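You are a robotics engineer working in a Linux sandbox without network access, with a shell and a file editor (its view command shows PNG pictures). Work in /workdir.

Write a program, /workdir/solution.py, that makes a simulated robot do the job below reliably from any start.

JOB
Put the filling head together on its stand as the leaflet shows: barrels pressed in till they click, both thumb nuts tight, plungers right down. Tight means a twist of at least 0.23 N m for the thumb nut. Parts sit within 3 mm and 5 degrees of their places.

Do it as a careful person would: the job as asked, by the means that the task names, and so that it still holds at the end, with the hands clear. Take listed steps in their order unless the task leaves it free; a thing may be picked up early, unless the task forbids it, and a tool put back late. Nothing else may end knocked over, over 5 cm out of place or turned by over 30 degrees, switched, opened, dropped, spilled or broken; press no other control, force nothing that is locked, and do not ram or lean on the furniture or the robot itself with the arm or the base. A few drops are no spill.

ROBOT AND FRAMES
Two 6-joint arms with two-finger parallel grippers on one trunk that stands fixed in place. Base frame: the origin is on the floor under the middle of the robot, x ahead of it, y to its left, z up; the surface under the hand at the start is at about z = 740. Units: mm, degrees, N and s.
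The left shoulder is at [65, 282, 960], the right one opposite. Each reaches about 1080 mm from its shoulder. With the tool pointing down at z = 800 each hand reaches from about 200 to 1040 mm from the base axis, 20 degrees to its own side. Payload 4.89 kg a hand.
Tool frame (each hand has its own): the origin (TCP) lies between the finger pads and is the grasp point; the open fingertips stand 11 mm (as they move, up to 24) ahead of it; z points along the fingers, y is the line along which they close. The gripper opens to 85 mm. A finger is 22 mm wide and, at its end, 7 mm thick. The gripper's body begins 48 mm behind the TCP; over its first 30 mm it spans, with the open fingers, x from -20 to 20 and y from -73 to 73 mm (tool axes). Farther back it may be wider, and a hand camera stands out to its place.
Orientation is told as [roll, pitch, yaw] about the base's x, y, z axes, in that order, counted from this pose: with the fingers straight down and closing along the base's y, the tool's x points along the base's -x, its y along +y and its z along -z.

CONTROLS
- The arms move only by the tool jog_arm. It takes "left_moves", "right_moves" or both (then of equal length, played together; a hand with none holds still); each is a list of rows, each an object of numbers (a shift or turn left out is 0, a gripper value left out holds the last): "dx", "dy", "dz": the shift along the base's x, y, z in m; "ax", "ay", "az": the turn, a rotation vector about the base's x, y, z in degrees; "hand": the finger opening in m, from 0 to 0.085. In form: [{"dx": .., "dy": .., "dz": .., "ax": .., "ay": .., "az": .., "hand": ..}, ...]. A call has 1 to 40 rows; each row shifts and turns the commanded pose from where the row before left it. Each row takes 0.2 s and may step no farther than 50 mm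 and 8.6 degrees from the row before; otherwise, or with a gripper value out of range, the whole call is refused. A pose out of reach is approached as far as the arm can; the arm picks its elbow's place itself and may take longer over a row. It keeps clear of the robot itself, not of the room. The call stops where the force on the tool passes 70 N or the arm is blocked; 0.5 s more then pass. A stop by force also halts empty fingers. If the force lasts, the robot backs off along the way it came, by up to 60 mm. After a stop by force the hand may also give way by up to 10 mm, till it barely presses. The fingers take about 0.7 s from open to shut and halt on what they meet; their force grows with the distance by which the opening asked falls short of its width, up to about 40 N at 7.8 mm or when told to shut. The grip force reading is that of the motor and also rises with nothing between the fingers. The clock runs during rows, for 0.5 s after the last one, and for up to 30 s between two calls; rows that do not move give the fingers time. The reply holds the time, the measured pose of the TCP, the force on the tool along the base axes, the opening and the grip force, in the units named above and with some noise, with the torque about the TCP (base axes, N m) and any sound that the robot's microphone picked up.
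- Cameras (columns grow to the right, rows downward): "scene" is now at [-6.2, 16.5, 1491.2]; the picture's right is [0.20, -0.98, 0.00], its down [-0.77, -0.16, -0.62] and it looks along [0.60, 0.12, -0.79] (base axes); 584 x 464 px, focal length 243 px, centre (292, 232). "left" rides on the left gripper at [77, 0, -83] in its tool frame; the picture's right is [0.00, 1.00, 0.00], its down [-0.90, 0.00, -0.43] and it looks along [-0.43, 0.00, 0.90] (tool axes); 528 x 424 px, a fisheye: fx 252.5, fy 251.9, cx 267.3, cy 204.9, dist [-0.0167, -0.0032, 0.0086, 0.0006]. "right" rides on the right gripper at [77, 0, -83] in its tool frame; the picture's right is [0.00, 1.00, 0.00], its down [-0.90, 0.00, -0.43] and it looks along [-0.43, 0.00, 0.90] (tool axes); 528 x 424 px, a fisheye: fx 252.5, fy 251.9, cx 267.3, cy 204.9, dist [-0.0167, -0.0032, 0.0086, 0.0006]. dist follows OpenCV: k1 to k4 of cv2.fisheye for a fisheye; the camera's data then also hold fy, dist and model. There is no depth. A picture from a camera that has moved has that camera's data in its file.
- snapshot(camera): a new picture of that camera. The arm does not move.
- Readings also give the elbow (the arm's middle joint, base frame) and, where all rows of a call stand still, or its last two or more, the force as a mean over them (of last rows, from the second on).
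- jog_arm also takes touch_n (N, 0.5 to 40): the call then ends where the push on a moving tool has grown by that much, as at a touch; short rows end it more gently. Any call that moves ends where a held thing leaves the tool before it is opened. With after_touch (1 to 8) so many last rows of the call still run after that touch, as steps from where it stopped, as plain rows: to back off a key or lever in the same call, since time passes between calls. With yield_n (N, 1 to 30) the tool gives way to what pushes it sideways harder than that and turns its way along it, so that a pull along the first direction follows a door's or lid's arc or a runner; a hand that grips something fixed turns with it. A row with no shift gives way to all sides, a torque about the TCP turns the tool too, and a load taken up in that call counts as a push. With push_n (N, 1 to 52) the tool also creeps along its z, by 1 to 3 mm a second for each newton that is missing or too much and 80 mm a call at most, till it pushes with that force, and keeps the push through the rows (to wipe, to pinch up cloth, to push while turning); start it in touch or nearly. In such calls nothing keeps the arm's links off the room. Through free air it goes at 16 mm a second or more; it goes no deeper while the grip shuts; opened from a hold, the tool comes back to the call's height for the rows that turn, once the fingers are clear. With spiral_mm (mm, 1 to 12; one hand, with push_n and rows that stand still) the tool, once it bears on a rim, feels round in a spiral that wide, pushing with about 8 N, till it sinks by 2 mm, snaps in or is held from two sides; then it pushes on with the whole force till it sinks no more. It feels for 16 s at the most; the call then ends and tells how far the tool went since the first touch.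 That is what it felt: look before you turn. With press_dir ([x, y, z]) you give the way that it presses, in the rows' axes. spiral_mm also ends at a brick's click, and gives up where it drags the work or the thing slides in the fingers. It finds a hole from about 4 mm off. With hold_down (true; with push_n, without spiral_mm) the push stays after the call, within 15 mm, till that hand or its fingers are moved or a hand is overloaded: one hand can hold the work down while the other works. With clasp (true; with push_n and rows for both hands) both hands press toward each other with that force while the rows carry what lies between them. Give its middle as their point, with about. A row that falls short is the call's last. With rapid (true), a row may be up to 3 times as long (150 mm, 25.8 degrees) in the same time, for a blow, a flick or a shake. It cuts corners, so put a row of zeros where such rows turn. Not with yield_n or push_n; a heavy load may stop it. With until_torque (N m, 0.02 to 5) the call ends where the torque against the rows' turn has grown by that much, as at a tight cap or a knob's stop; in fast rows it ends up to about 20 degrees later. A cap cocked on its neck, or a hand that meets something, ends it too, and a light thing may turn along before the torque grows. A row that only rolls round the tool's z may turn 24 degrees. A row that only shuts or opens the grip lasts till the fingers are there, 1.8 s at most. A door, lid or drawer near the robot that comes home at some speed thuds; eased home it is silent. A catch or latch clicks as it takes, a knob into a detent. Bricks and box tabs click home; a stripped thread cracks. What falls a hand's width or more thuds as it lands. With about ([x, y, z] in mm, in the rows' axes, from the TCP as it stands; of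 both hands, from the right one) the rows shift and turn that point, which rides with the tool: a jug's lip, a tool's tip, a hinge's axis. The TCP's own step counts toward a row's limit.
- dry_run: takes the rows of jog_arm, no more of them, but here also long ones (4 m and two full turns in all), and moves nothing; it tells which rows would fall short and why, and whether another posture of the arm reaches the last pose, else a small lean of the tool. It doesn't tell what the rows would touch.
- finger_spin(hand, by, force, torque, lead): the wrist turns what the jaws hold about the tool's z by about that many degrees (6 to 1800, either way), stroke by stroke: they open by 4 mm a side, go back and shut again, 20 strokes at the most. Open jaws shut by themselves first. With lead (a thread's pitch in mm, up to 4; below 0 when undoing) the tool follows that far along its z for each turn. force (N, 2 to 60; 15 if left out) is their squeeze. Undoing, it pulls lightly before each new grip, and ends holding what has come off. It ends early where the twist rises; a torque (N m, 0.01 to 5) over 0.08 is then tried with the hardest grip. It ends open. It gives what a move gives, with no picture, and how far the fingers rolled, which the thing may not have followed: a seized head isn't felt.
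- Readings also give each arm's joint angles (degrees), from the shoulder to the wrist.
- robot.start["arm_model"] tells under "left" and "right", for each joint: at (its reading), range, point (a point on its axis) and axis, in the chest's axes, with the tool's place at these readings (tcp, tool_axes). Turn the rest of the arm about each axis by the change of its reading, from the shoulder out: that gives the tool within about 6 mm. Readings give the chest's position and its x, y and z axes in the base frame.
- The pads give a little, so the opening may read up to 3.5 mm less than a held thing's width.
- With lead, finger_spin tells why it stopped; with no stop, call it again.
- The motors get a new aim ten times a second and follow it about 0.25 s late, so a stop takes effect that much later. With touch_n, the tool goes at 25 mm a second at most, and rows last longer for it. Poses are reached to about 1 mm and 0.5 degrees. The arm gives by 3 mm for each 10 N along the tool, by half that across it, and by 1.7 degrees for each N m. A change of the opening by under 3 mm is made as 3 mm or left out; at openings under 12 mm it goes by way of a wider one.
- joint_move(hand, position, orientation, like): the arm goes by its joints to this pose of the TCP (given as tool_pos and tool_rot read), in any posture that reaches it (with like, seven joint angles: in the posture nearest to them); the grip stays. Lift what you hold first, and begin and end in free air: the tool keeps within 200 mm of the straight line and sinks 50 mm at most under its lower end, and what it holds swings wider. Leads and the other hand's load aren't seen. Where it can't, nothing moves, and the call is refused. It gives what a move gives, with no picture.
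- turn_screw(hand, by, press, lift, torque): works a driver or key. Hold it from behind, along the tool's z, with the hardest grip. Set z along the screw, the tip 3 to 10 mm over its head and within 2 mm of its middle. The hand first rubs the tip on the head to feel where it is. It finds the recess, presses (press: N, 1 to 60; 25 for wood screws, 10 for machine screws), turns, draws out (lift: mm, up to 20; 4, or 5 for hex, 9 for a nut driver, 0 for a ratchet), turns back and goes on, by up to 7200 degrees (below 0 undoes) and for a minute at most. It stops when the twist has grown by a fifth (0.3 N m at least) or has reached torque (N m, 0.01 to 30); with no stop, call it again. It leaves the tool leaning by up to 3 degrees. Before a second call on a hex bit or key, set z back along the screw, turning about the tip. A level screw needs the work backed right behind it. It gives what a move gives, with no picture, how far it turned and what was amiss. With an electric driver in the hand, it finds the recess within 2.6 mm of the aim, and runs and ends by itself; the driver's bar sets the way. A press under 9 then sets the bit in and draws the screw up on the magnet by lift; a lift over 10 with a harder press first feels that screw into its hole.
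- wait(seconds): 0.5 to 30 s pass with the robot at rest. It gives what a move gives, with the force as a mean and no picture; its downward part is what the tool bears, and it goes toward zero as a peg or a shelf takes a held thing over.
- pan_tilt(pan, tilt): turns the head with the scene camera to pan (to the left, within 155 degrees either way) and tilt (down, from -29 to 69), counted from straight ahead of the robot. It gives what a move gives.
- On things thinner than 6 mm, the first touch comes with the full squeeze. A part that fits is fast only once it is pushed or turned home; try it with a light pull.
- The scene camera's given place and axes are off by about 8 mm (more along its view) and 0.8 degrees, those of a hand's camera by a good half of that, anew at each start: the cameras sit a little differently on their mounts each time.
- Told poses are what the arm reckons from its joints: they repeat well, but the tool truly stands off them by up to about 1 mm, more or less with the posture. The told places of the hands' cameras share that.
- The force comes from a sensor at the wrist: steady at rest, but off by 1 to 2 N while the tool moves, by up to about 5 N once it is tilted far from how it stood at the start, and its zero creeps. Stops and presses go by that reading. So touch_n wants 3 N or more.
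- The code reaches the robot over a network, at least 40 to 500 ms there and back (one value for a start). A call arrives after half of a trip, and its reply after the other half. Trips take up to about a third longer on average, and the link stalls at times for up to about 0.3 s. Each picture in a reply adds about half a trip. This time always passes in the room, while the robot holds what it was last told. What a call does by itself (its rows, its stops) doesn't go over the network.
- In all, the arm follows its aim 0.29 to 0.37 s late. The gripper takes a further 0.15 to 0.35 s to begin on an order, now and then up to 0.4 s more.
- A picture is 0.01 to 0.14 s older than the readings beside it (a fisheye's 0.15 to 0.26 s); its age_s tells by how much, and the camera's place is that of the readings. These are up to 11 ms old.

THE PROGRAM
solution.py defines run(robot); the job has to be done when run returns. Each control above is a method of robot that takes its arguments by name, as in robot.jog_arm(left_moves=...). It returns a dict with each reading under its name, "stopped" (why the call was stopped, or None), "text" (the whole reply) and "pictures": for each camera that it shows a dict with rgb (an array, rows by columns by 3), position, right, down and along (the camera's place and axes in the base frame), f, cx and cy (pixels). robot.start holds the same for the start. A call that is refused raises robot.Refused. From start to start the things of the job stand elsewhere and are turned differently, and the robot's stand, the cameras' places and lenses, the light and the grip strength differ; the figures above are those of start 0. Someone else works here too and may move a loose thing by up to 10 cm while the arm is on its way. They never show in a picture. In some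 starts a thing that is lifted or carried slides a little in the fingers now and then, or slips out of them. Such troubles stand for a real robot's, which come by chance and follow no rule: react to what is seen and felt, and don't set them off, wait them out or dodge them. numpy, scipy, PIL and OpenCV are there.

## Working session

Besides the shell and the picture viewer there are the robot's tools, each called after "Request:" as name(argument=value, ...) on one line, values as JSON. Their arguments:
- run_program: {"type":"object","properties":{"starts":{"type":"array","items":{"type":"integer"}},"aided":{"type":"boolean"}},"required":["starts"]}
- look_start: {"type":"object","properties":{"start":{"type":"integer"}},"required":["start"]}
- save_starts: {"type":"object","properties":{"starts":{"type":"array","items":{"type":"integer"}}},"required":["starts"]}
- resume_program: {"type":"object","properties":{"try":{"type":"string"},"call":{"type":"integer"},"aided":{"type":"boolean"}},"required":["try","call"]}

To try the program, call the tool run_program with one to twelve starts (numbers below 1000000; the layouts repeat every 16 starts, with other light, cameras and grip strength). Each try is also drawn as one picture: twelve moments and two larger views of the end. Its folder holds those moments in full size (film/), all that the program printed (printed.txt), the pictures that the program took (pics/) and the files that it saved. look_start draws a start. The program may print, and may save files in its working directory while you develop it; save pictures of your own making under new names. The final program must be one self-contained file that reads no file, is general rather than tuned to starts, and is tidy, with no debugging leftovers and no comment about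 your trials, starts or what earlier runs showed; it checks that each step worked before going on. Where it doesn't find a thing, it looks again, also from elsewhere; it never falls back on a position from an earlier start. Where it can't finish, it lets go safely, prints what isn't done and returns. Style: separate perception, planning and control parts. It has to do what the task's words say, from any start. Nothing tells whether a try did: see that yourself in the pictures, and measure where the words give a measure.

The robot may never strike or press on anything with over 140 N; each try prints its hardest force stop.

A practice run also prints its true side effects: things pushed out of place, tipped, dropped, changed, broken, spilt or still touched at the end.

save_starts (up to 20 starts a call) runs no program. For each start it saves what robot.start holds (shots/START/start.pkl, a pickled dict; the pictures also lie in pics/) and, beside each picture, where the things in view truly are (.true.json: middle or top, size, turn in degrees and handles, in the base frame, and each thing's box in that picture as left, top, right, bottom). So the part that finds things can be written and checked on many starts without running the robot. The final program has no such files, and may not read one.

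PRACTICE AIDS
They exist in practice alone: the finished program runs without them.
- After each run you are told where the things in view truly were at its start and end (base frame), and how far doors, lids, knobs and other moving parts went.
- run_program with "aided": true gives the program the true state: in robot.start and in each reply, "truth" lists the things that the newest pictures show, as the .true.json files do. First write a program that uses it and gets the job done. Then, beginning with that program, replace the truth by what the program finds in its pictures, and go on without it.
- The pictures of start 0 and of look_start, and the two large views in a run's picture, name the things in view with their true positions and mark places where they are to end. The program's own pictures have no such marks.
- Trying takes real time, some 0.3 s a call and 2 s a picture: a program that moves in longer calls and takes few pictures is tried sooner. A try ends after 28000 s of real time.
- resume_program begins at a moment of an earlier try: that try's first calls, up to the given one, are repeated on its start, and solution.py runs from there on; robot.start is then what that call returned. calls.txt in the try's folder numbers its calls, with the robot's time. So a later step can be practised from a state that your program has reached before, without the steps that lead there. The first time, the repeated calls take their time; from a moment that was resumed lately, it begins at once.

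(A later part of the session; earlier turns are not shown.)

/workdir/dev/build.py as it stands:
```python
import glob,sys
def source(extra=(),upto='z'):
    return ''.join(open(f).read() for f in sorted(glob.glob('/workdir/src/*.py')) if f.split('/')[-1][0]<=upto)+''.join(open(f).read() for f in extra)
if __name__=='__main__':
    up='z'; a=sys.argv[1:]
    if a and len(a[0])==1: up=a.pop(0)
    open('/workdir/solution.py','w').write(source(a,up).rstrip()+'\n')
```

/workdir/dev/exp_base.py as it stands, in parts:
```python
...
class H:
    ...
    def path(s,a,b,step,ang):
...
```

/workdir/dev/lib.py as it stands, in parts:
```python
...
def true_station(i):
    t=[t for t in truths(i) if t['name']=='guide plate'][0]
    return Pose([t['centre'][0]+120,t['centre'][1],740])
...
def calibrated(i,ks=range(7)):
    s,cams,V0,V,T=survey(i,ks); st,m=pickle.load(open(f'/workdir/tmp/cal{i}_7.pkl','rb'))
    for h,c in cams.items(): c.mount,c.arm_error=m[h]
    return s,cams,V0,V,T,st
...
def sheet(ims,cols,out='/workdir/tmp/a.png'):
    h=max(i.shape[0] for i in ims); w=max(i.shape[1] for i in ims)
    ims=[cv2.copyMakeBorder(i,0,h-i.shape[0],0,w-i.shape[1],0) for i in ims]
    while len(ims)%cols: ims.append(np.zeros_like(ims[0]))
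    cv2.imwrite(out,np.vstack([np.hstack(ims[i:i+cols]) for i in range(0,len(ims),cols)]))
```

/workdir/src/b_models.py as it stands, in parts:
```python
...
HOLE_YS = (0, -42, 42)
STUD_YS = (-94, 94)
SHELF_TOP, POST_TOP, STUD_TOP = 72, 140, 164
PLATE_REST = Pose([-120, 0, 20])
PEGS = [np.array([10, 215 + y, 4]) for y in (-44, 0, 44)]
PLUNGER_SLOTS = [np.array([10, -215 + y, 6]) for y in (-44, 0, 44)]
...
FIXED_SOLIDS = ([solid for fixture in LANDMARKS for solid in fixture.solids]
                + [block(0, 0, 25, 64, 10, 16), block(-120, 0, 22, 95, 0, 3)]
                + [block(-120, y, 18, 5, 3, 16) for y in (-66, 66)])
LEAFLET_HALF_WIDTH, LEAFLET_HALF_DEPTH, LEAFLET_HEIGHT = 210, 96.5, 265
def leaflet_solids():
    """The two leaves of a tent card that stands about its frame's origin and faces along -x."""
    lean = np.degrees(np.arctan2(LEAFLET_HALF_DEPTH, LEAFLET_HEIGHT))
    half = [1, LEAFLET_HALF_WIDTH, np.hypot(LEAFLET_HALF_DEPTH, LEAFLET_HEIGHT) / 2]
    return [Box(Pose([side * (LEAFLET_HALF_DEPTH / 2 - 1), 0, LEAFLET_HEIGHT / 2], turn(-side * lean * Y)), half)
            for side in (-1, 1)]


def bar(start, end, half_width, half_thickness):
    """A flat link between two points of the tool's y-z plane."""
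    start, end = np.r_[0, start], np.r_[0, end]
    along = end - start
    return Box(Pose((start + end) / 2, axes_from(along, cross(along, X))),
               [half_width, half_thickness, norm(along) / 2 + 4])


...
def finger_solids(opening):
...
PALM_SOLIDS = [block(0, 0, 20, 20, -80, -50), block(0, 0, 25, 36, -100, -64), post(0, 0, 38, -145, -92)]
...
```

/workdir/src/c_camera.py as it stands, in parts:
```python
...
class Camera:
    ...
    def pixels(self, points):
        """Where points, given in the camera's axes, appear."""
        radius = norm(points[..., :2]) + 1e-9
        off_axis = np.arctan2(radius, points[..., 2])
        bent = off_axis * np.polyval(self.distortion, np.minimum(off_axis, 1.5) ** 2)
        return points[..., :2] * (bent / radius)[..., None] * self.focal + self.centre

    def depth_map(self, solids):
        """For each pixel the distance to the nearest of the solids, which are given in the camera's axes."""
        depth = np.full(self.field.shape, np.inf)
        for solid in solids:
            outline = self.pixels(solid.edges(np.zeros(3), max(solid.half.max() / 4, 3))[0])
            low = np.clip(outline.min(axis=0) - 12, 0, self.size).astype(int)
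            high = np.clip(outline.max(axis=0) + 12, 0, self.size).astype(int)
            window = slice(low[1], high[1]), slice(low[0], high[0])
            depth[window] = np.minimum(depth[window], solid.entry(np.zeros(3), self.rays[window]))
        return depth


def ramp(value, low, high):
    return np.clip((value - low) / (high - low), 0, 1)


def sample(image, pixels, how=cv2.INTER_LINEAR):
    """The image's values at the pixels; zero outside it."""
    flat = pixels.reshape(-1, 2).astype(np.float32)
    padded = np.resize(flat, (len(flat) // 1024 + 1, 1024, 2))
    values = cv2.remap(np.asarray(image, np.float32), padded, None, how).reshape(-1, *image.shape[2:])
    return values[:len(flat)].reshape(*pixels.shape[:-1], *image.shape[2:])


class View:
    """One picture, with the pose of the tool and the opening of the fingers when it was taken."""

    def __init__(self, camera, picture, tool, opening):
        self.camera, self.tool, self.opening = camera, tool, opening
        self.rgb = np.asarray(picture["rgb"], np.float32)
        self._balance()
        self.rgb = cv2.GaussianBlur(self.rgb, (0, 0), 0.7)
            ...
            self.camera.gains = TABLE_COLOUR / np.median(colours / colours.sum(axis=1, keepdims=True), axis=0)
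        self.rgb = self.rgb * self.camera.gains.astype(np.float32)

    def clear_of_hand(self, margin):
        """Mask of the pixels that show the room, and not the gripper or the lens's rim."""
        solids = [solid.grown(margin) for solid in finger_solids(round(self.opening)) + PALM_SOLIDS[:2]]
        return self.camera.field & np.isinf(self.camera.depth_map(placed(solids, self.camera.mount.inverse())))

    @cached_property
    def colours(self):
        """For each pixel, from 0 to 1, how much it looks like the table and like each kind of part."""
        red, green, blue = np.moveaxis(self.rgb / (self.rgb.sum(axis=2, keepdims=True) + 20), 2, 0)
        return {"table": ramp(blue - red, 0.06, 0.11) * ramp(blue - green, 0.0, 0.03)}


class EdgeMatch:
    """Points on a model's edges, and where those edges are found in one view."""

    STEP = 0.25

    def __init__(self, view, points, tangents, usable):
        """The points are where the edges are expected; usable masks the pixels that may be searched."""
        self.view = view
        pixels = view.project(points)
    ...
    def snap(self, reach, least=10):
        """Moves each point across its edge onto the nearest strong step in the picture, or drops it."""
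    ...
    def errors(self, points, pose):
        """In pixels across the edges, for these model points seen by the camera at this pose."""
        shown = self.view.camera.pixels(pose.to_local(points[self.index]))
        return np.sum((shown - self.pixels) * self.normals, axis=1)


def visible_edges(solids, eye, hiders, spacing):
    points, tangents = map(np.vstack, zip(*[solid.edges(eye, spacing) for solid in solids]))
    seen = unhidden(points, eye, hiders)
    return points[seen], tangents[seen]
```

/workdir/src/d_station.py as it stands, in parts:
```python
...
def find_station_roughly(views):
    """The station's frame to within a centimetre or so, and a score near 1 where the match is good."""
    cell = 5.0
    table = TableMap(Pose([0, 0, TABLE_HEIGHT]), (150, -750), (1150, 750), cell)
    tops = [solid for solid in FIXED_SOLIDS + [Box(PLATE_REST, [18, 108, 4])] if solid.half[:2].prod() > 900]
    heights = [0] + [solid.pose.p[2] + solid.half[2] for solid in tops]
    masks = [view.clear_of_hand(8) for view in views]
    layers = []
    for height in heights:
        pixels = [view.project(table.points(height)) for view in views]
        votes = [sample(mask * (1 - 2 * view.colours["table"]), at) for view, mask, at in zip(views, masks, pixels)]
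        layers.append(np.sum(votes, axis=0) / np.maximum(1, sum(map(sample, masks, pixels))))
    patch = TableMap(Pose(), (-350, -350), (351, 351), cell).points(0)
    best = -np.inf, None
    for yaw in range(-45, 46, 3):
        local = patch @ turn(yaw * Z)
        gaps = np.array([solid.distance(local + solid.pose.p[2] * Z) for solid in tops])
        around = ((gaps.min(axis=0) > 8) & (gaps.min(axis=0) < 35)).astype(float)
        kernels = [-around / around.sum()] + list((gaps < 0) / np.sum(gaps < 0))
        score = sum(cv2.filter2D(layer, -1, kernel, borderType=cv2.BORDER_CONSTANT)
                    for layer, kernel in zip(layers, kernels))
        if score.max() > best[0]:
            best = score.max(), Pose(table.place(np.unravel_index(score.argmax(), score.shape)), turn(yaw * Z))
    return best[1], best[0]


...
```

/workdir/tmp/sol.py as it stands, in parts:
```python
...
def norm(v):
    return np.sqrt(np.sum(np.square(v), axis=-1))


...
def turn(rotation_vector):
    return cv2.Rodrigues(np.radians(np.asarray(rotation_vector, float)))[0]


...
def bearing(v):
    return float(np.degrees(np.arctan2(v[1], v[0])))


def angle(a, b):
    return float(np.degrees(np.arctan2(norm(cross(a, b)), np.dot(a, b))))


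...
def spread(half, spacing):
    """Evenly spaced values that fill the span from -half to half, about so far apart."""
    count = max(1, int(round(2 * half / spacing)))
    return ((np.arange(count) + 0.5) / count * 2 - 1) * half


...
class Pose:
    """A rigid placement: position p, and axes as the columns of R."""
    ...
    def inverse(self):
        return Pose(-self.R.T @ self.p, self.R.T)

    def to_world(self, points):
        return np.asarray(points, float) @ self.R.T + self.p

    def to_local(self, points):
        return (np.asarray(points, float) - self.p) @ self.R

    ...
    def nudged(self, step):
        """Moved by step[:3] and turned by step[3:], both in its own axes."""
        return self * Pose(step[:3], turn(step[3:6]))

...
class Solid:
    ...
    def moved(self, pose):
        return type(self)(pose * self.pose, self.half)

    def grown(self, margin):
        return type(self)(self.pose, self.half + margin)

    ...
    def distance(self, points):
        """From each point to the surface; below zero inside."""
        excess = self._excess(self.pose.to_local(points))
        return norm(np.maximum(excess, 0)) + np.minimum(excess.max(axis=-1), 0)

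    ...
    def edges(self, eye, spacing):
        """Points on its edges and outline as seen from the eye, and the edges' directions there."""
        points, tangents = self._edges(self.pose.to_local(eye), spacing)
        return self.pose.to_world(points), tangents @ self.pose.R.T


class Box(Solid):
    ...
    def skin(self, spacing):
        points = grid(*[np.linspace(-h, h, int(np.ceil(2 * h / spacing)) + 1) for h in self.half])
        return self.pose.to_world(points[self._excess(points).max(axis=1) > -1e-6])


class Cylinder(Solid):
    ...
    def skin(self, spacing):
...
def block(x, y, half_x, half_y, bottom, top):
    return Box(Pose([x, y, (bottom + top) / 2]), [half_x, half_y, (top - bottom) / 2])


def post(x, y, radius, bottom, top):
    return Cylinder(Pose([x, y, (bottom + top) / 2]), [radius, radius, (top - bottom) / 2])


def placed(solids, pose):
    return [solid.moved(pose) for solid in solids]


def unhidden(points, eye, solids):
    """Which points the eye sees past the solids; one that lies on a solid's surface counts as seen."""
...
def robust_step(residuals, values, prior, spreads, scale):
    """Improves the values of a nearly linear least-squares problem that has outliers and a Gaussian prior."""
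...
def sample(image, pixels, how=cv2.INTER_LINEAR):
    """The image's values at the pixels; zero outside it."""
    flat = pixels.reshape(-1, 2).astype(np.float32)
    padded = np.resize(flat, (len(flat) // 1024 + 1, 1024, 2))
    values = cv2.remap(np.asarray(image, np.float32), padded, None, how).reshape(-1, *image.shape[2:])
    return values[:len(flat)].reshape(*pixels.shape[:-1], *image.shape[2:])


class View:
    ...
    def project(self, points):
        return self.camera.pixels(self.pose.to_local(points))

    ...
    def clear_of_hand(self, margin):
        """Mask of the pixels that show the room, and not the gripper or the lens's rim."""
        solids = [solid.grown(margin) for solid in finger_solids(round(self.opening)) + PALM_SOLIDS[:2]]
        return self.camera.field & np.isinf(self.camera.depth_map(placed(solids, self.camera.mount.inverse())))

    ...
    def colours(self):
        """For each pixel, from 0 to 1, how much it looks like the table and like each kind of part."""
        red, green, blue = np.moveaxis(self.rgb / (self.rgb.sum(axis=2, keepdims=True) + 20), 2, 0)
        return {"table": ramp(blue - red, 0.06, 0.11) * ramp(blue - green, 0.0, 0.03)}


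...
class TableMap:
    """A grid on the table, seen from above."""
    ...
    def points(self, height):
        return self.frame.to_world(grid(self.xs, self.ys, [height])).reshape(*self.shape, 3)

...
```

View /workdir/tmp/a.png

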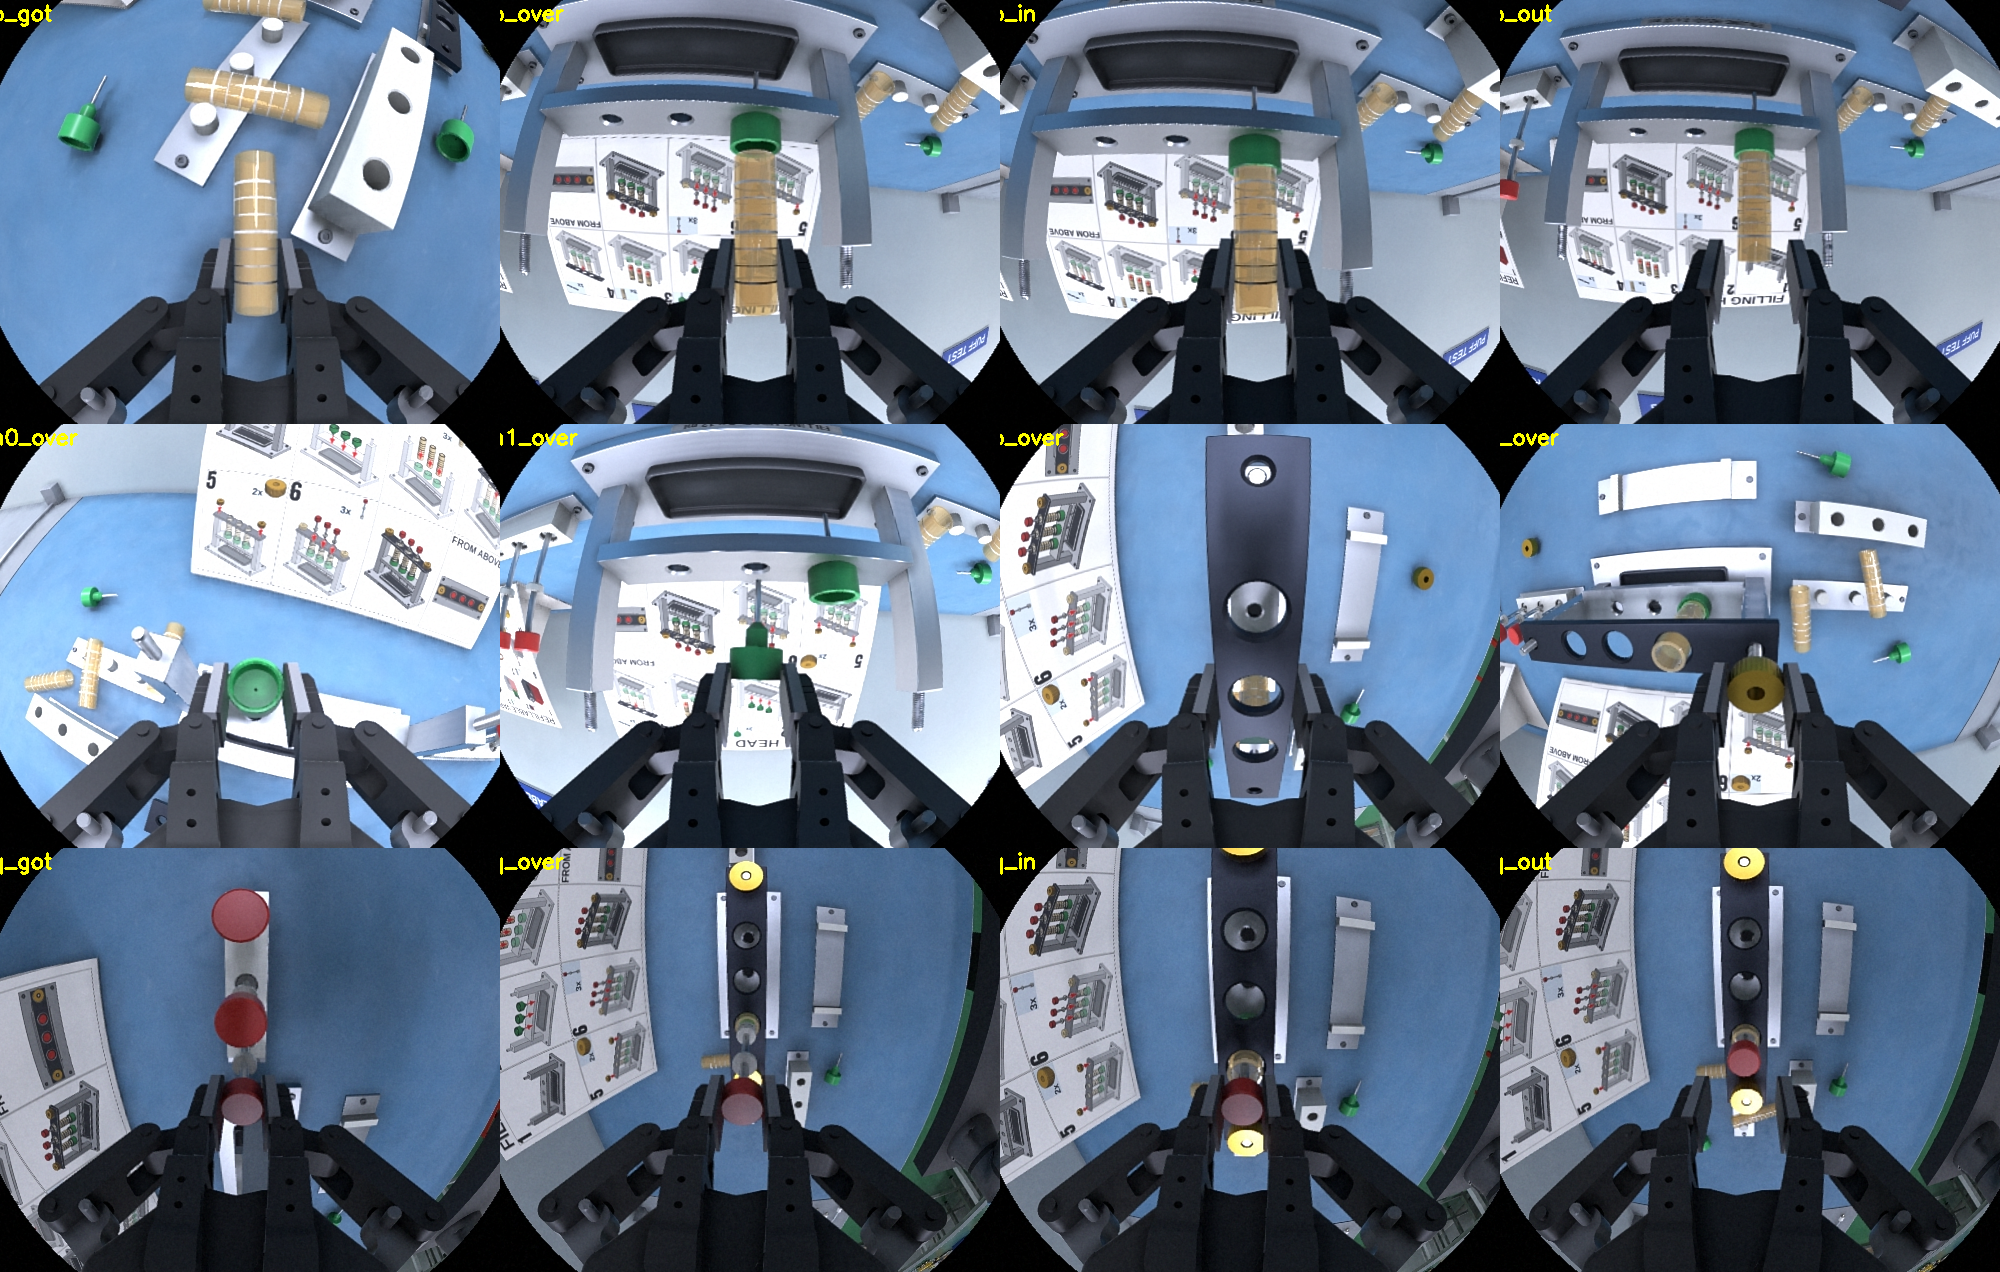

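```bash
cd /workdir && python3 - <<'E'
import sys; sys.path.insert(0,'/workdir/dev')
from lib import *
ims=[]
for i in (0,2,9,14):
    s,cams,V0,V,T,st=calibrated(i)
    tm=TableMap(st,(-450,-800),(450,650),3); P=tm.points(0); mx=np.zeros(tm.shape); n=mx.copy(); sm=mx.copy()
    for v in V0+V:
        px=v.project(P); c=sample(v.clear_of_hand(2),px); t=sample(v.colours['table'],px)*c; mx=np.maximum(mx,t); n+=c; sm+=t
    im=np.dstack([mx,np.clip(sm/2,0,1),np.clip(n/4,0,1)])*255; ims.append(cv2.resize(im.astype(np.uint8)[::-1,::-1],None,fx=2,fy=2,interpolation=0))
    print(i,[(np.array(t['centre'])-st.p,t['yaw'],t['size']) for t in T if t['name']=='leaflet'])
sheet(ims,2)
E
```

```text
0 [(array([253.58, -39.  , 133.43]), -92.0, [420.0, 193.0, 265.0])]
2 [(array([ 156.98, -110.35,  133.4 ]), -92.0, [420.0, 193.0, 265.0])]
9 [(array([ 180.05, -129.19,  133.92]), -97.0, [420.0, 193.0, 265.0])]
14 [(array([255.2 ,  45.84, 133.98]), -89.0, [420.0, 193.0, 265.0])]
```

View /workdir/tmp/a.png

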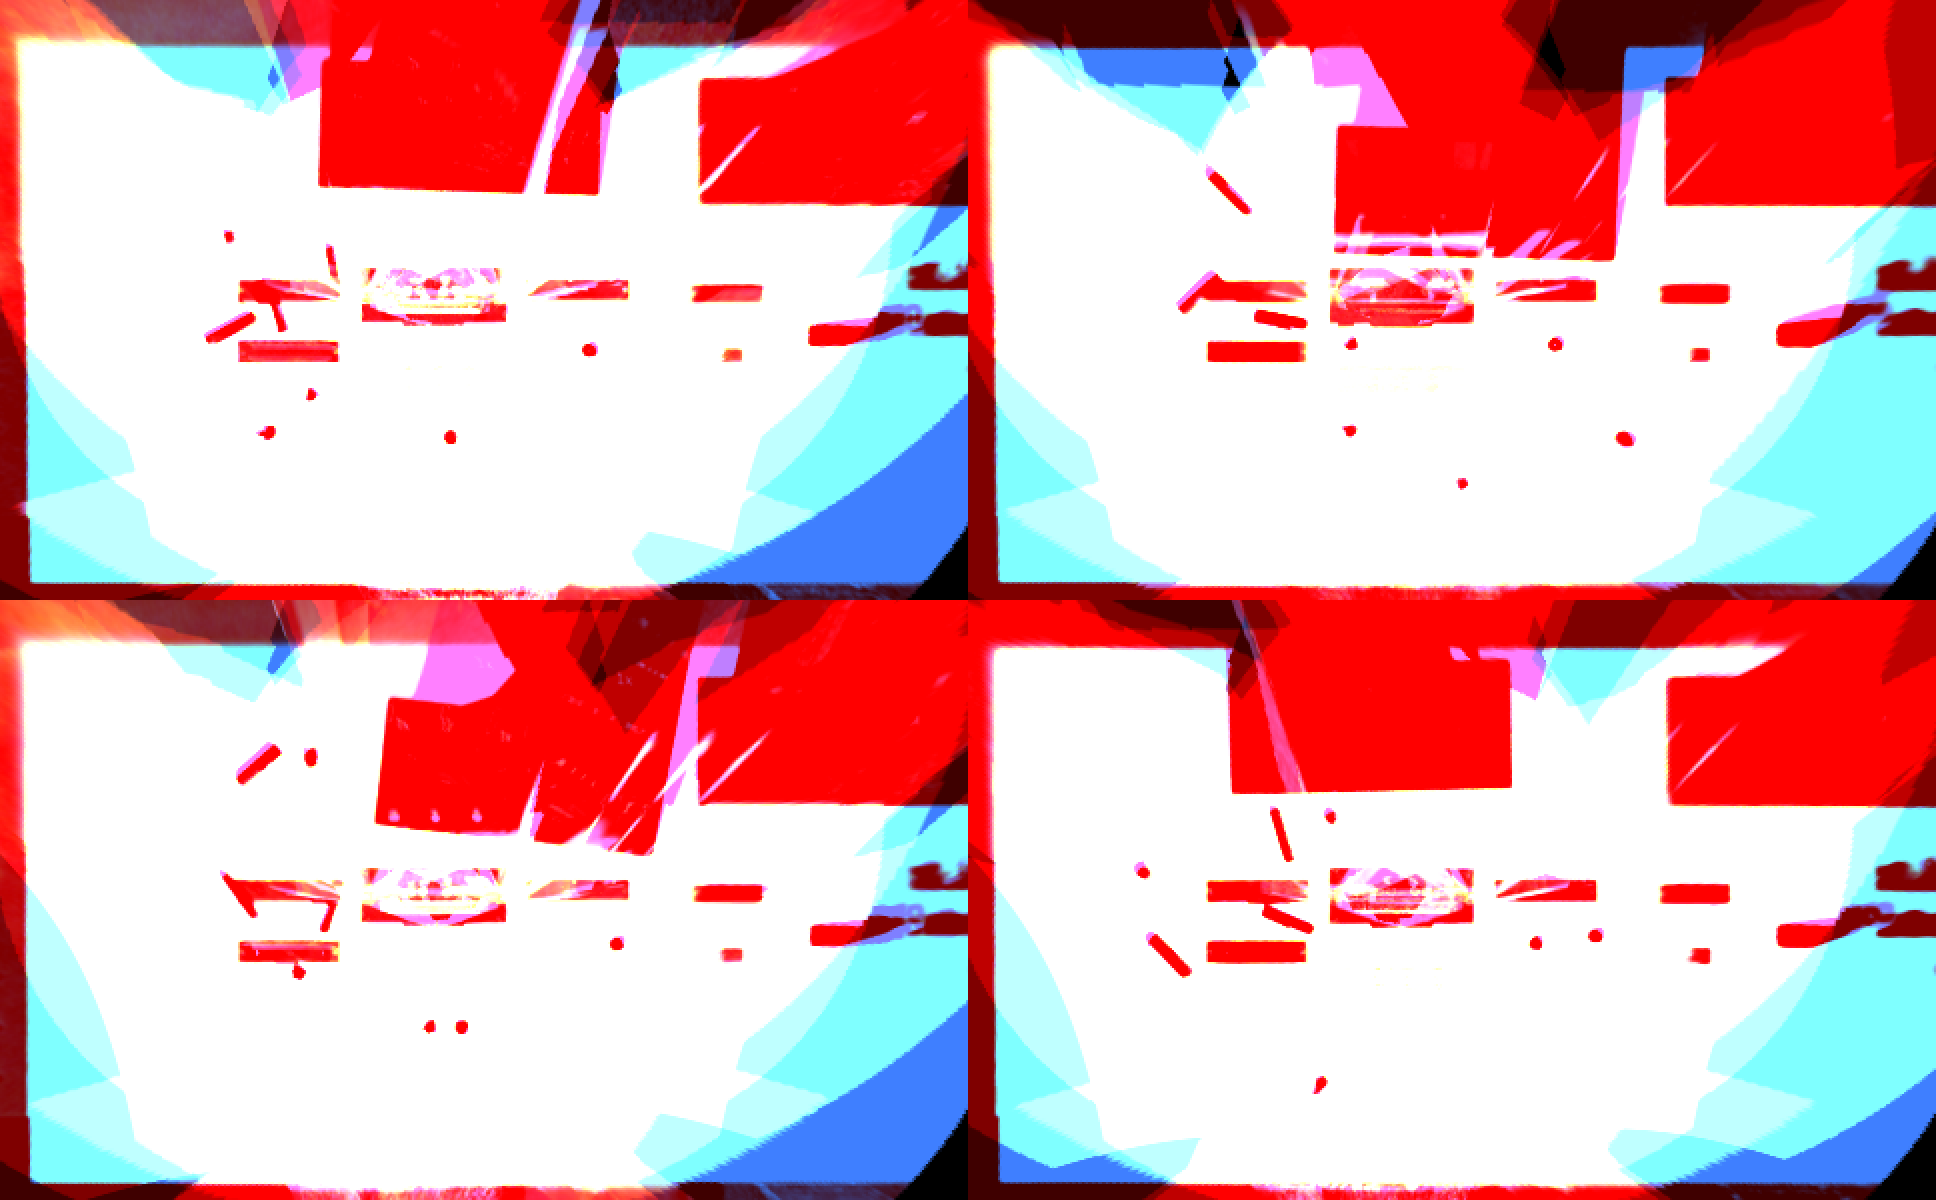

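```bash
cd /workdir && python3 - <<'E'
s=open('src/b_models.py').read()
a=s.index('def bar(')
s=s[:a]+'''class Kind:
    """A kind of part. Its frame lies at its middle, with z up as it sits in the filling head."""

    def __init__(self, name, solids, painted, seats, holes=()):
        self.name, self.solids, self.painted, self.holes = name, solids, solids[:painted], list(holes)
        self.seats = [np.array(seat, float) for seat in seats]
        self.round = isinstance(solids[0], Cylinder)
        self.skin = np.vstack([solid.skin(5) for solid in solids])
        self.half_height = self.skin[:, 2].max()
        inside = np.vstack([solid.grown(-1.5).skin(3) for solid in self.painted])
        self.probes = inside[np.random.default_rng(0).permutation(len(inside))[:60]]

    def lowest(self, pose):
        return pose.to_world(self.skin)[:, 2].min()


NOZZLE = Kind("nozzle", [post(0, 0, 14, 11, 27), post(0, 0, 6, 1, 11), post(0, 0, 3.5, -3, 1), post(0, 0, 1.5, -27, -3)],
              2, [(0, y, 61) for y in HOLE_YS])
BARREL = Kind("barrel", [post(0, 0, 11, -40, 40)], 1, [(0, y, 118) for y in HOLE_YS])
PLATE = Kind("guide plate", [block(0, 0, 18, 108, -4, 4)], 1, [(0, 0, POST_TOP + 4)],
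             [post(0, y, 12, 4, 4) for y in HOLE_YS])
NUT = Kind("thumb nut", [post(0, 0, 14, -8.5, 8.5)], 1, [(0, y, POST_TOP + 16.5) for y in STUD_YS],
           [post(0, 0, 4, 8.5, 8.5)])
PLUNGER = Kind("plunger", [post(0, 0, 11, 43, 57), post(0, 0, 3, -47, 43), post(0, 0, 8, 4, 11), post(0, 0, 8, -57, -47)],
               1, [(0, y, 135) for y in HOLE_YS])
KINDS = [NOZZLE, BARREL, PLATE, NUT, PLUNGER]
RACKED = {BARREL: [peg + 40 * Z for peg in PEGS], PLATE: [PLATE_REST.p],
          PLUNGER: [slot + 57 * Z for slot in PLUNGER_SLOTS]}


class Part:
    """One part: where it is believed to be, the views that show it there, and the seat that it is in."""

    def __init__(self, kind, pose, views=()):
        self.kind, self.pose, self.views, self.seat = kind, pose, list(views), None

    @property
    def solids(self):
        return placed(self.kind.solids, self.pose)


class Scene:
    """All that is known to stand on the table."""

    def __init__(self, station):
        self.station = station
        self.fixtures = placed(FIXED_SOLIDS, station)
        self.surroundings, self.clutter, self.parts = [], [], []
        self.bounds = np.array([[-400, -560], [380, 560]], float)

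    @property
    def table(self):
        return self.station.p[2]

    def seat(self, kind, index):
        return self.station * Pose(kind.seats[index])

    def loose(self, kind):
        return [part for part in self.parts if part.kind is kind and part.seat is None]

    def part_solids(self, without=()):
        return [solid for part in self.parts if part not in without for solid in part.solids]

    def solids(self, without=()):
        return self.fixtures + self.surroundings + self.part_solids(without)


'''+s[a:]
open('src/b_models.py','w').write(s)

s=open('src/c_camera.py').read()
a=s.index('    def clear_of_hand'); b=s.index('class EdgeMatch')
s=s[:a]+'''    def depth_map(self, solids):
        return self.camera.depth_map(placed(solids, self.pose.inverse()))

    def hand_solids(self, margin):
        return [solid.grown(margin) for solid in finger_solids(round(self.opening)) + PALM_SOLIDS[:2]]

    def clear_of_hand(self, margin):
        """Mask of the pixels that show the room, and not the gripper or the lens's rim."""
        solids = placed(self.hand_solids(margin), self.camera.mount.inverse())
        return self.camera.field & np.isinf(self.camera.depth_map(solids))

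    def colour(self, kind):
        """For each pixel, from 0 to 1, how much it looks like that kind of part; with None, like the table."""
        total = self.rgb.sum(axis=2)
        red, green, blue = np.moveaxis(self.rgb / (total[..., None] + 20), 2, 0)
        if kind is NOZZLE:
            return ramp(green - blue, 0.03, 0.08) * ramp(green - red, 0.10, 0.16)
        if kind is BARREL:
            return (ramp(red - blue, 0.015, 0.055) * ramp(green - blue, 0.20, 0.15) * ramp(red - green, 0.16, 0.12)
                    * ramp(red - green, -0.01, 0.01))
        if kind is NUT:
            brass = ramp(green - blue, 0.08, 0.14) * ramp(red - green, -0.10, -0.05) * ramp(red - green, 0.22, 0.17)
            return np.maximum(brass, 0.5 * ramp(total, 600, 660))
        if kind is PLUNGER:
            return ramp(red - green, 0.07, 0.14) * ramp(green - blue, 0.09, 0.05)
        if kind is PLATE:
            return ramp(green - red, 0.05, 0.03) * ramp(red - blue, 0.02, 0.0) * ramp(total, 480, 330)
        return ramp(blue - red, 0.06, 0.11) * ramp(blue - green, 0.0, 0.03) * ramp(green - red, 0.03, 0.05)


'''+s[b:]
open('src/c_camera.py','w').write(s)

s=open('src/d_station.py').read()
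s=s.replace('view.colours["table"]','view.colour(None)')
s=s.replace('''    masks = [view.clear_of_hand(8) for view in views]
    layers = []''','''    masks = [view.clear_of_hand(8) for view in views]
    signs = [mask * (1 - 2 * view.colour(None)) for view, mask in zip(views, masks)]
    layers = []''').replace('''        votes = [sample(mask * (1 - 2 * view.colour(None)), at) for view, mask, at in zip(views, masks, pixels)]
        layers.append(np.sum(votes, axis=0) / np''','''        layers.append(sum(map(sample, signs, pixels)) / np''')
s+='''class Evidence:
    """What some views show of one colour, where the hand and the known solids don't hide it."""

    def __init__(self, kind, views, hiders):
        self.layers = []
        for view in views:
            depth = np.minimum(view.depth_map(hiders), view.hand_depth)
            self.layers.append((view, np.dstack([2 * view.colour(kind) - 1, np.minimum(depth, 1e4)]).astype(np.float32)))

    def votes(self, points):
        """For each point the sum of the views' votes, from -1 to 1 each, and how many views see it."""
        total, count = np.zeros((2,) + points.shape[:-1])
        for view, layer in self.layers:
            local = view.pose.to_local(points)
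            vote, depth = np.moveaxis(sample(layer, view.camera.pixels(local), cv2.INTER_NEAREST), -1, 0)
            seen = depth > norm(local) - 3
            total += vote * seen
            count += seen
        return total, count

    def support(self, points):
        """How well each set of points (along the last axis but one) is backed, from -1 to 1."""
        total, count = self.votes(points)
        return total.mean(axis=-1) / (count.mean(axis=-1) + 0.25)


def table_bounds(table, bare):
    """The rectangle (low and high corner, in the station's frame) in which the table's top shows."""
    xs, ys = table.xs[bare.sum(axis=1) * table.cell > 150], table.ys[bare.sum(axis=0) * table.cell > 150]
    return np.array([[xs.min(), ys.min()], [xs.max(), ys.max()]])


def find_leaflets(scene, views, table, covered):
    """Tent cards, from their footprints among the covered cells, each then fitted to its edges."""
    patch = TableMap(Pose(), (-260, -260), (261, 261), table.cell).points(0)
    footprint = block(0, 0, LEAFLET_HALF_DEPTH, LEAFLET_HALF_WIDTH, -99, 99)
    covered, solids = covered.astype(np.float32), []
    for _ in range(2):
        best = 0.9, None
        for yaw in range(-40, 41, 2):
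            local = patch @ turn(yaw * Z)
            gap = footprint.distance(local)
            border = (np.abs(gap) < 20) & (local[..., 0] < 50)
            inner, outer = border & (gap < 0), border & (gap > 0)
            kernel = 0.5 * inner / inner.sum() + 0.5 * (gap < 0) / np.sum(gap < 0) - outer / outer.sum()
            score = cv2.filter2D(covered, -1, kernel, borderType=cv2.BORDER_CONSTANT)
            if score.max() > best[0]:
                place = table.place(np.unravel_index(score.argmax(), score.shape))
                best = score.max(), Pose(place, scene.station.R @ turn(yaw * Z))
        if best[1] is None:
            break
        covered[footprint.moved(best[1]).distance(table.points(0)) < 10] = 0
        pose = fit_edges(leaflet_solids(), best[1], views, scene.fixtures, [5, 5, 0.01, 0.01, 0.01, 1.5], (5, 3), 12)
        solids += placed(leaflet_solids(), pose)
    return solids


def find_surroundings(scene, views):
    """Enters the table's extent, the wall behind it and the leaflets into the scene."""
    table = TableMap(scene.station, (-500, -900), (500, 700), 4.0)
    total, count = Evidence(None, views, scene.fixtures).votes(table.points(0))
    bare = total + count > 1.5
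    scene.bounds = table_bounds(table, bare)
    on_table = (table.xs <= scene.bounds[1, 0])[:, None] & (table.ys <= scene.bounds[1, 1])
    wall = block(scene.bounds[1, 0] + 50, 0, 50, 1500, 0, 1500).moved(scene.station)
    scene.surroundings = [wall] + find_leaflets(scene, views, table, (1.0 - 2 * bare) * (count > 0) * on_table)


def find_clutter(scene, views):
    """Enters a box over each patch of the table that something unknown covers."""
    table = TableMap(scene.station, scene.bounds[0] + 25, scene.bounds[1] - 25, 4.0)
    total, count = Evidence(None, views, [solid.grown(3) for solid in scene.solids()]).votes(table.points(0))
    covered = cv2.morphologyEx(((total + count < 0.5) & (count > 1)).astype(np.uint8), cv2.MORPH_OPEN, np.ones((4, 4)))
    scene.clutter = []
    for column, row, columns, rows, _ in cv2.connectedComponentsWithStats(covered)[2][1:]:
        half = np.array([rows, columns]) * table.cell / 2
        box = block(table.xs[row] + half[0] - 2, table.ys[column] + half[1] - 2, *(half + 3), 0, 85)
        scene.clutter.append(box.moved(scene.station))


'''
open('src/d_station.py','w').write(s)
s=open('src/c_camera.py').read()
s=s.replace('''    def colour(self, kind):''','''    @cached_property
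    def hand_depth(self):
        """The distance to the gripper's own body for each pixel, and zero outside the lens's field."""
        depth = self.camera.depth_map(placed(self.hand_solids(0.5), self.camera.mount.inverse()))
        return np.where(self.camera.field, depth, 0).astype(np.float32)

    def colour(self, kind):''')
s+='''def fit_edges(solids, pose, views, hiders, spreads, reaches, spacing, marks=(), pivot=None):
    """Refines the pose of a body (solids, and flat marks on them, in its own frame) on its edges.

    The spreads tell how far it may be off, in shifts along and turns about the axes of pivot.
    """
    pivot = pivot or pose
    offset, values = pivot.inverse() * pose, np.zeros(6)

    def residuals(trial):
        to_body = (pivot.nudged(trial) * offset).inverse()
        return np.concatenate([match.errors(points, to_body * match.view.pose) for match, points in found])

    for reach in reaches:
        found = []
        for view in views:
            points, tangents = visible_edges(solids + list(marks), pose.to_local(view.pose.p), solids, spacing)
            shown = pose.to_world(points)
            seen = unhidden(shown, view.pose.p, hiders)
            seen &= sample(view.hand_depth, view.project(shown), cv2.INTER_NEAREST) > norm(shown - view.pose.p)
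            match = EdgeMatch(view, shown[seen], tangents[seen] @ pose.R.T, view.camera.field)
            if len(match.index) > 5:
                match.snap(reach)
                found.append((match, points[seen]))
        if found:
            values = robust_step(residuals, values, 0, spreads, 0.4 + reach / 8)
            pose = pivot.nudged(values) * offset
    return pose


'''
open('src/c_camera.py','w').write(s)
E
cat > src/e_parts.py <<'E'
# ======================================================================================================
# Perception: the parts
# ======================================================================================================

ENOUGH_SUPPORT = 0.4


def near(solids, point, reach):
    return [solid for solid in solids if solid.distance(point) < reach]


def probe_points(kind, places, axes):
    return places[:, None] + kind.probes @ axes.transpose(0, 2, 1)


def resting_guesses(kind, scene, seed):
    """Places and axes in which the part could lie or stand with its coloured body at the seed."""
    if kind.round:
        body = kind.painted[0]
        lying = [turn(yaw * Z) @ turn((90 + pitch) * Y) for yaw in range(0, 360, 15) for pitch in (0, 17)]
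        alongs = [body.pose.p + z * Z for z in spread(body.half[2], 7)]
        turned = [(axes, along) for axes in lying for along in alongs] + [(np.eye(3), body.pose.p)] * 2
    else:
        turned = [(turn(yaw * Z), y * Y) for yaw in range(0, 180, 6) for y in spread(108, 9)]
    guesses = []
    for axes, along in turned:
        place = seed - axes @ along
        place[2] = scene.table + 1 - (kind.skin @ axes[2]).min()
        guesses += [(place + axes @ (aside * (Y if kind.round else X)), axes) for aside in (-6, 0, 6)]
    return map(np.array, zip(*guesses))


def climb(kind, evidence, pose, spreads, pivot=None):
    """Searches at random, ever closer, for the nearby pose that the colours back best."""
    random = np.random.default_rng(1)
    pivot = pivot or pose * kind.painted[0].pose
    offset, middle, spreads = pivot.inverse() * pose, np.zeros(6), np.array(spreads, float)
    for _ in range(5):
        steps = middle + spreads * random.standard_normal((160, 6))
        turns = pivot.R @ Rotation.from_rotvec(steps[:, 3:], degrees=True).as_matrix()
        places = pivot.to_world(steps[:, :3]) + turns @ offset.p
        elite = steps[np.argsort(-evidence.support(probe_points(kind, places, turns @ offset.R)))[:20]]
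        middle, spreads = elite.mean(axis=0), 0.8 * elite.std(axis=0) + 0.25 * spreads
    return pivot.nudged(middle) * offset


def support(kind, evidence, pose):
    return float(evidence.support(pose.to_world(kind.probes)))


def showing(views, point, count):
    """The nearest views that have the point in their picture."""
    views = [view for view in views if sample(view.hand_depth, view.project(point)) > norm(point - view.pose.p) - 20]
    return sorted(views, key=lambda view: norm(point - view.pose.p))[:count]


def refine(kind, pose, views, hiders, spreads, pivot=None):
    return fit_edges(kind.solids, pose, views, hiders, spreads, (3, 2, 1.5), 2.5 if kind.round else 5, kind.holes, pivot)


def find_seeds(kind, scene, evidence, around):
    """Points on the table, best first, at which the views agree on the kind's colour."""
    low, high = np.maximum(scene.bounds[0], [-420, -560]), np.minimum(scene.bounds[1], [400, 600])
    if around is not None:
        middle = scene.station.to_local(around)[:2]
        low, high = np.maximum(low, middle - 170), np.minimum(high, middle + 170)
    table = TableMap(scene.station, low, high, 4.0)
    total, count = evidence.votes(table.points(12 if kind.round else 6))
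    backing = cv2.blur(total / (count + 0.25), (3, 3))
    seeds = []
    while backing.max() > 0.25 and len(seeds) < 14:
        index = np.unravel_index(backing.argmax(), backing.shape)
        seeds.append(table.place(index))
        cv2.circle(backing, (int(index[1]), int(index[0])), 6 if kind.round else 12, -1, -1)
    return seeds


def find_parts(kind, scene, views, wanted, around=None):
    """Up to so many parts of the kind that the scene doesn't hold yet, the most certain first."""
    hiders = scene.solids()
    evidence = Evidence(kind, views, hiders)
    usual = [scene.station * Pose(place) for place in RACKED.get(kind, [])]
    guesses = [(support(kind, evidence, pose) + 0.2, pose) for pose in usual
               if all(norm(part.pose.p - pose.p) > 10 for part in scene.parts)]
    for seed in find_seeds(kind, scene, evidence, around):
        local = evidence.of(showing(views, seed, 7))
        places, axes = resting_guesses(kind, scene, seed)
        best = local.support(probe_points(kind, places, axes)[:, ::3]).argmax()
        pose = climb(kind, local, Pose(places[best], axes[best]), [3, 3, 3, 7, 7, 0] if kind.round else [4, 4, 2, 2, 4, 3])
        guesses.append((support(kind, local, pose), pose))
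    parts = []
    for backing, pose in sorted(guesses, key=lambda guess: -guess[0]):
        body = pose.to_world(kind.probes)
        taken = [solid for part in parts for solid in part.solids]
        if backing < ENOUGH_SUPPORT or len(parts) == wanted or any(np.mean(s.distance(body) < 1) > 0.15 for s in taken):
            continue
        parts.append(Part(kind, pose, showing(views, pose.p, 7)))
        parts[-1].backing = backing
    for part in parts:
        others = [solid for other in parts if other is not part for solid in other.solids]
        part.pose = refine(kind, part.pose, part.views, hiders + others, [3, 3, 3, 5, 5, 5])
    return parts


E
python3 - <<'E'
s=open('/workdir/src/d_station.py').read()
s=s.replace('''    def votes(self, points):''','''    def of(self, views):
        """The same, from these views alone."""
        fewer = Evidence(None, [], [])
        fewer.layers = [layer for layer in self.layers if layer[0] in views]
        return fewer

    def votes(self, points):''')
open('/workdir/src/d_station.py','w').write(s)
E
cat > dev/t_parts.py <<'E'
from lib import *
NAME={'nozzle':'filling nozzle','barrel':'dosing barrel','guide plate':'guide plate','thumb nut':'thumb nut','plunger':'dosing plunger'}
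for i in map(int,sys.argv[2:]):
    s,cams,V0,V,T,st=calibrated(i,eval(sys.argv[1])); t=time.time(); V=V0+V
    sc=Scene(st); find_surroundings(sc,V); t1=time.time()
    lf=[t for t in T if t['name']=='leaflet']; L=sc.surroundings[1:]
    print('---',i,sc.bounds.ravel(),[(((a.pose.p+b.pose.p)/2-st.p).round(0),round(bearing(a.pose.R[:,1])-90,1)) for a,b in zip(L[::2],L[1::2])],[(np.array(t['centre'])-true_station(i).p,t['yaw']+90) for t in lf])
    for k in (PLATE,PLUNGER,NOZZLE,BARREL,NUT):
        ps=find_parts(k,sc,V,9); n=len(k.seats); sc.parts+=ps[:n]; out=[]
        for p in ps:
            tt=min([t for t in T if t['name']==NAME[k.name]],key=lambda t:norm(p.pose.p-t['centre'])); e=p.pose.p-st.p+true_station(i).p-tt['centre']
            a=angle(p.pose.axis,Z); da=min(abs(a-tt['tilt']),abs(180-a-tt['tilt'])) if k in(BARREL,NUT) else abs(a-tt['tilt'])
            out.append(f"{p.backing:.2f}[{norm(e[:2]):.1f},{e[2]:.1f},{da:.0f}]"+('!!' if norm(e)>2.2 or da>4 else ''))
        print('  ',k.name,' '.join(out),'MISSING' if len(ps)<n else '')
    t2=time.time(); find_clutter(sc,V)
    print('   clutter',[tuple(np.r_[st.to_local(b.pose.p)[:2],b.half[:2]].round().astype(int).tolist()) for b in sc.clutter],'t',round(t1-t,1),round(t2-t1,1),round(time.time()-t2,1),flush=True)
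    for p in sc.parts: p.views=[]; p.kind=p.kind.name
    pickle.dump(sc,open(f'tmp/scene{i}.pkl','wb'))
E
export OMP_NUM_THREADS=1; python3 dev/t_parts.py "range(7)" 0 1 2 3
```

```text
--- 0 [-500. -900.  388.  616.] [(array([257., -39., 133.]), -1.8), (array([ 236., -607.,  133.]), -0.5)] [(array([254., -39., 133.]), -2.0)]Traceback (most recent call last):
  File "/workdir/dev/t_parts.py", line 9, in <module>
    ps=find_parts(k,sc,V,9); n=len(k.seats); sc.parts+=ps[:n]; out=[]
  File "/workdir/tmp/sol.py", line 839, in find_parts
    local = evidence.of(showing(views, seed, 7))
                        ~~~~~~~^^^^^^^^^^^^^^^^
  File "/workdir/tmp/sol.py", line 806, in showing
    views = [view for view in views if sample(view.hand_depth, view.project(point)) > norm(point - view.pose.p) - 20]
                                       ~~~~~~^^^^^^^^^^^^^^^^^^^^^^^^^^^^^^^^^^^^^^
  File "/workdir/tmp/sol.py", line 436, in sample
    return values[:len(flat)].reshape(*pixels.shape[:-1], *image.shape[2:])
           ~~~~~~~~~~~~~~~~~~~~~~~~~~^^^^^^^^^^^^^^^^^^^^^^^^^^^^^^^^^^^^^^
TypeError: reshape() takes exactly 1 argument (0 given)
```

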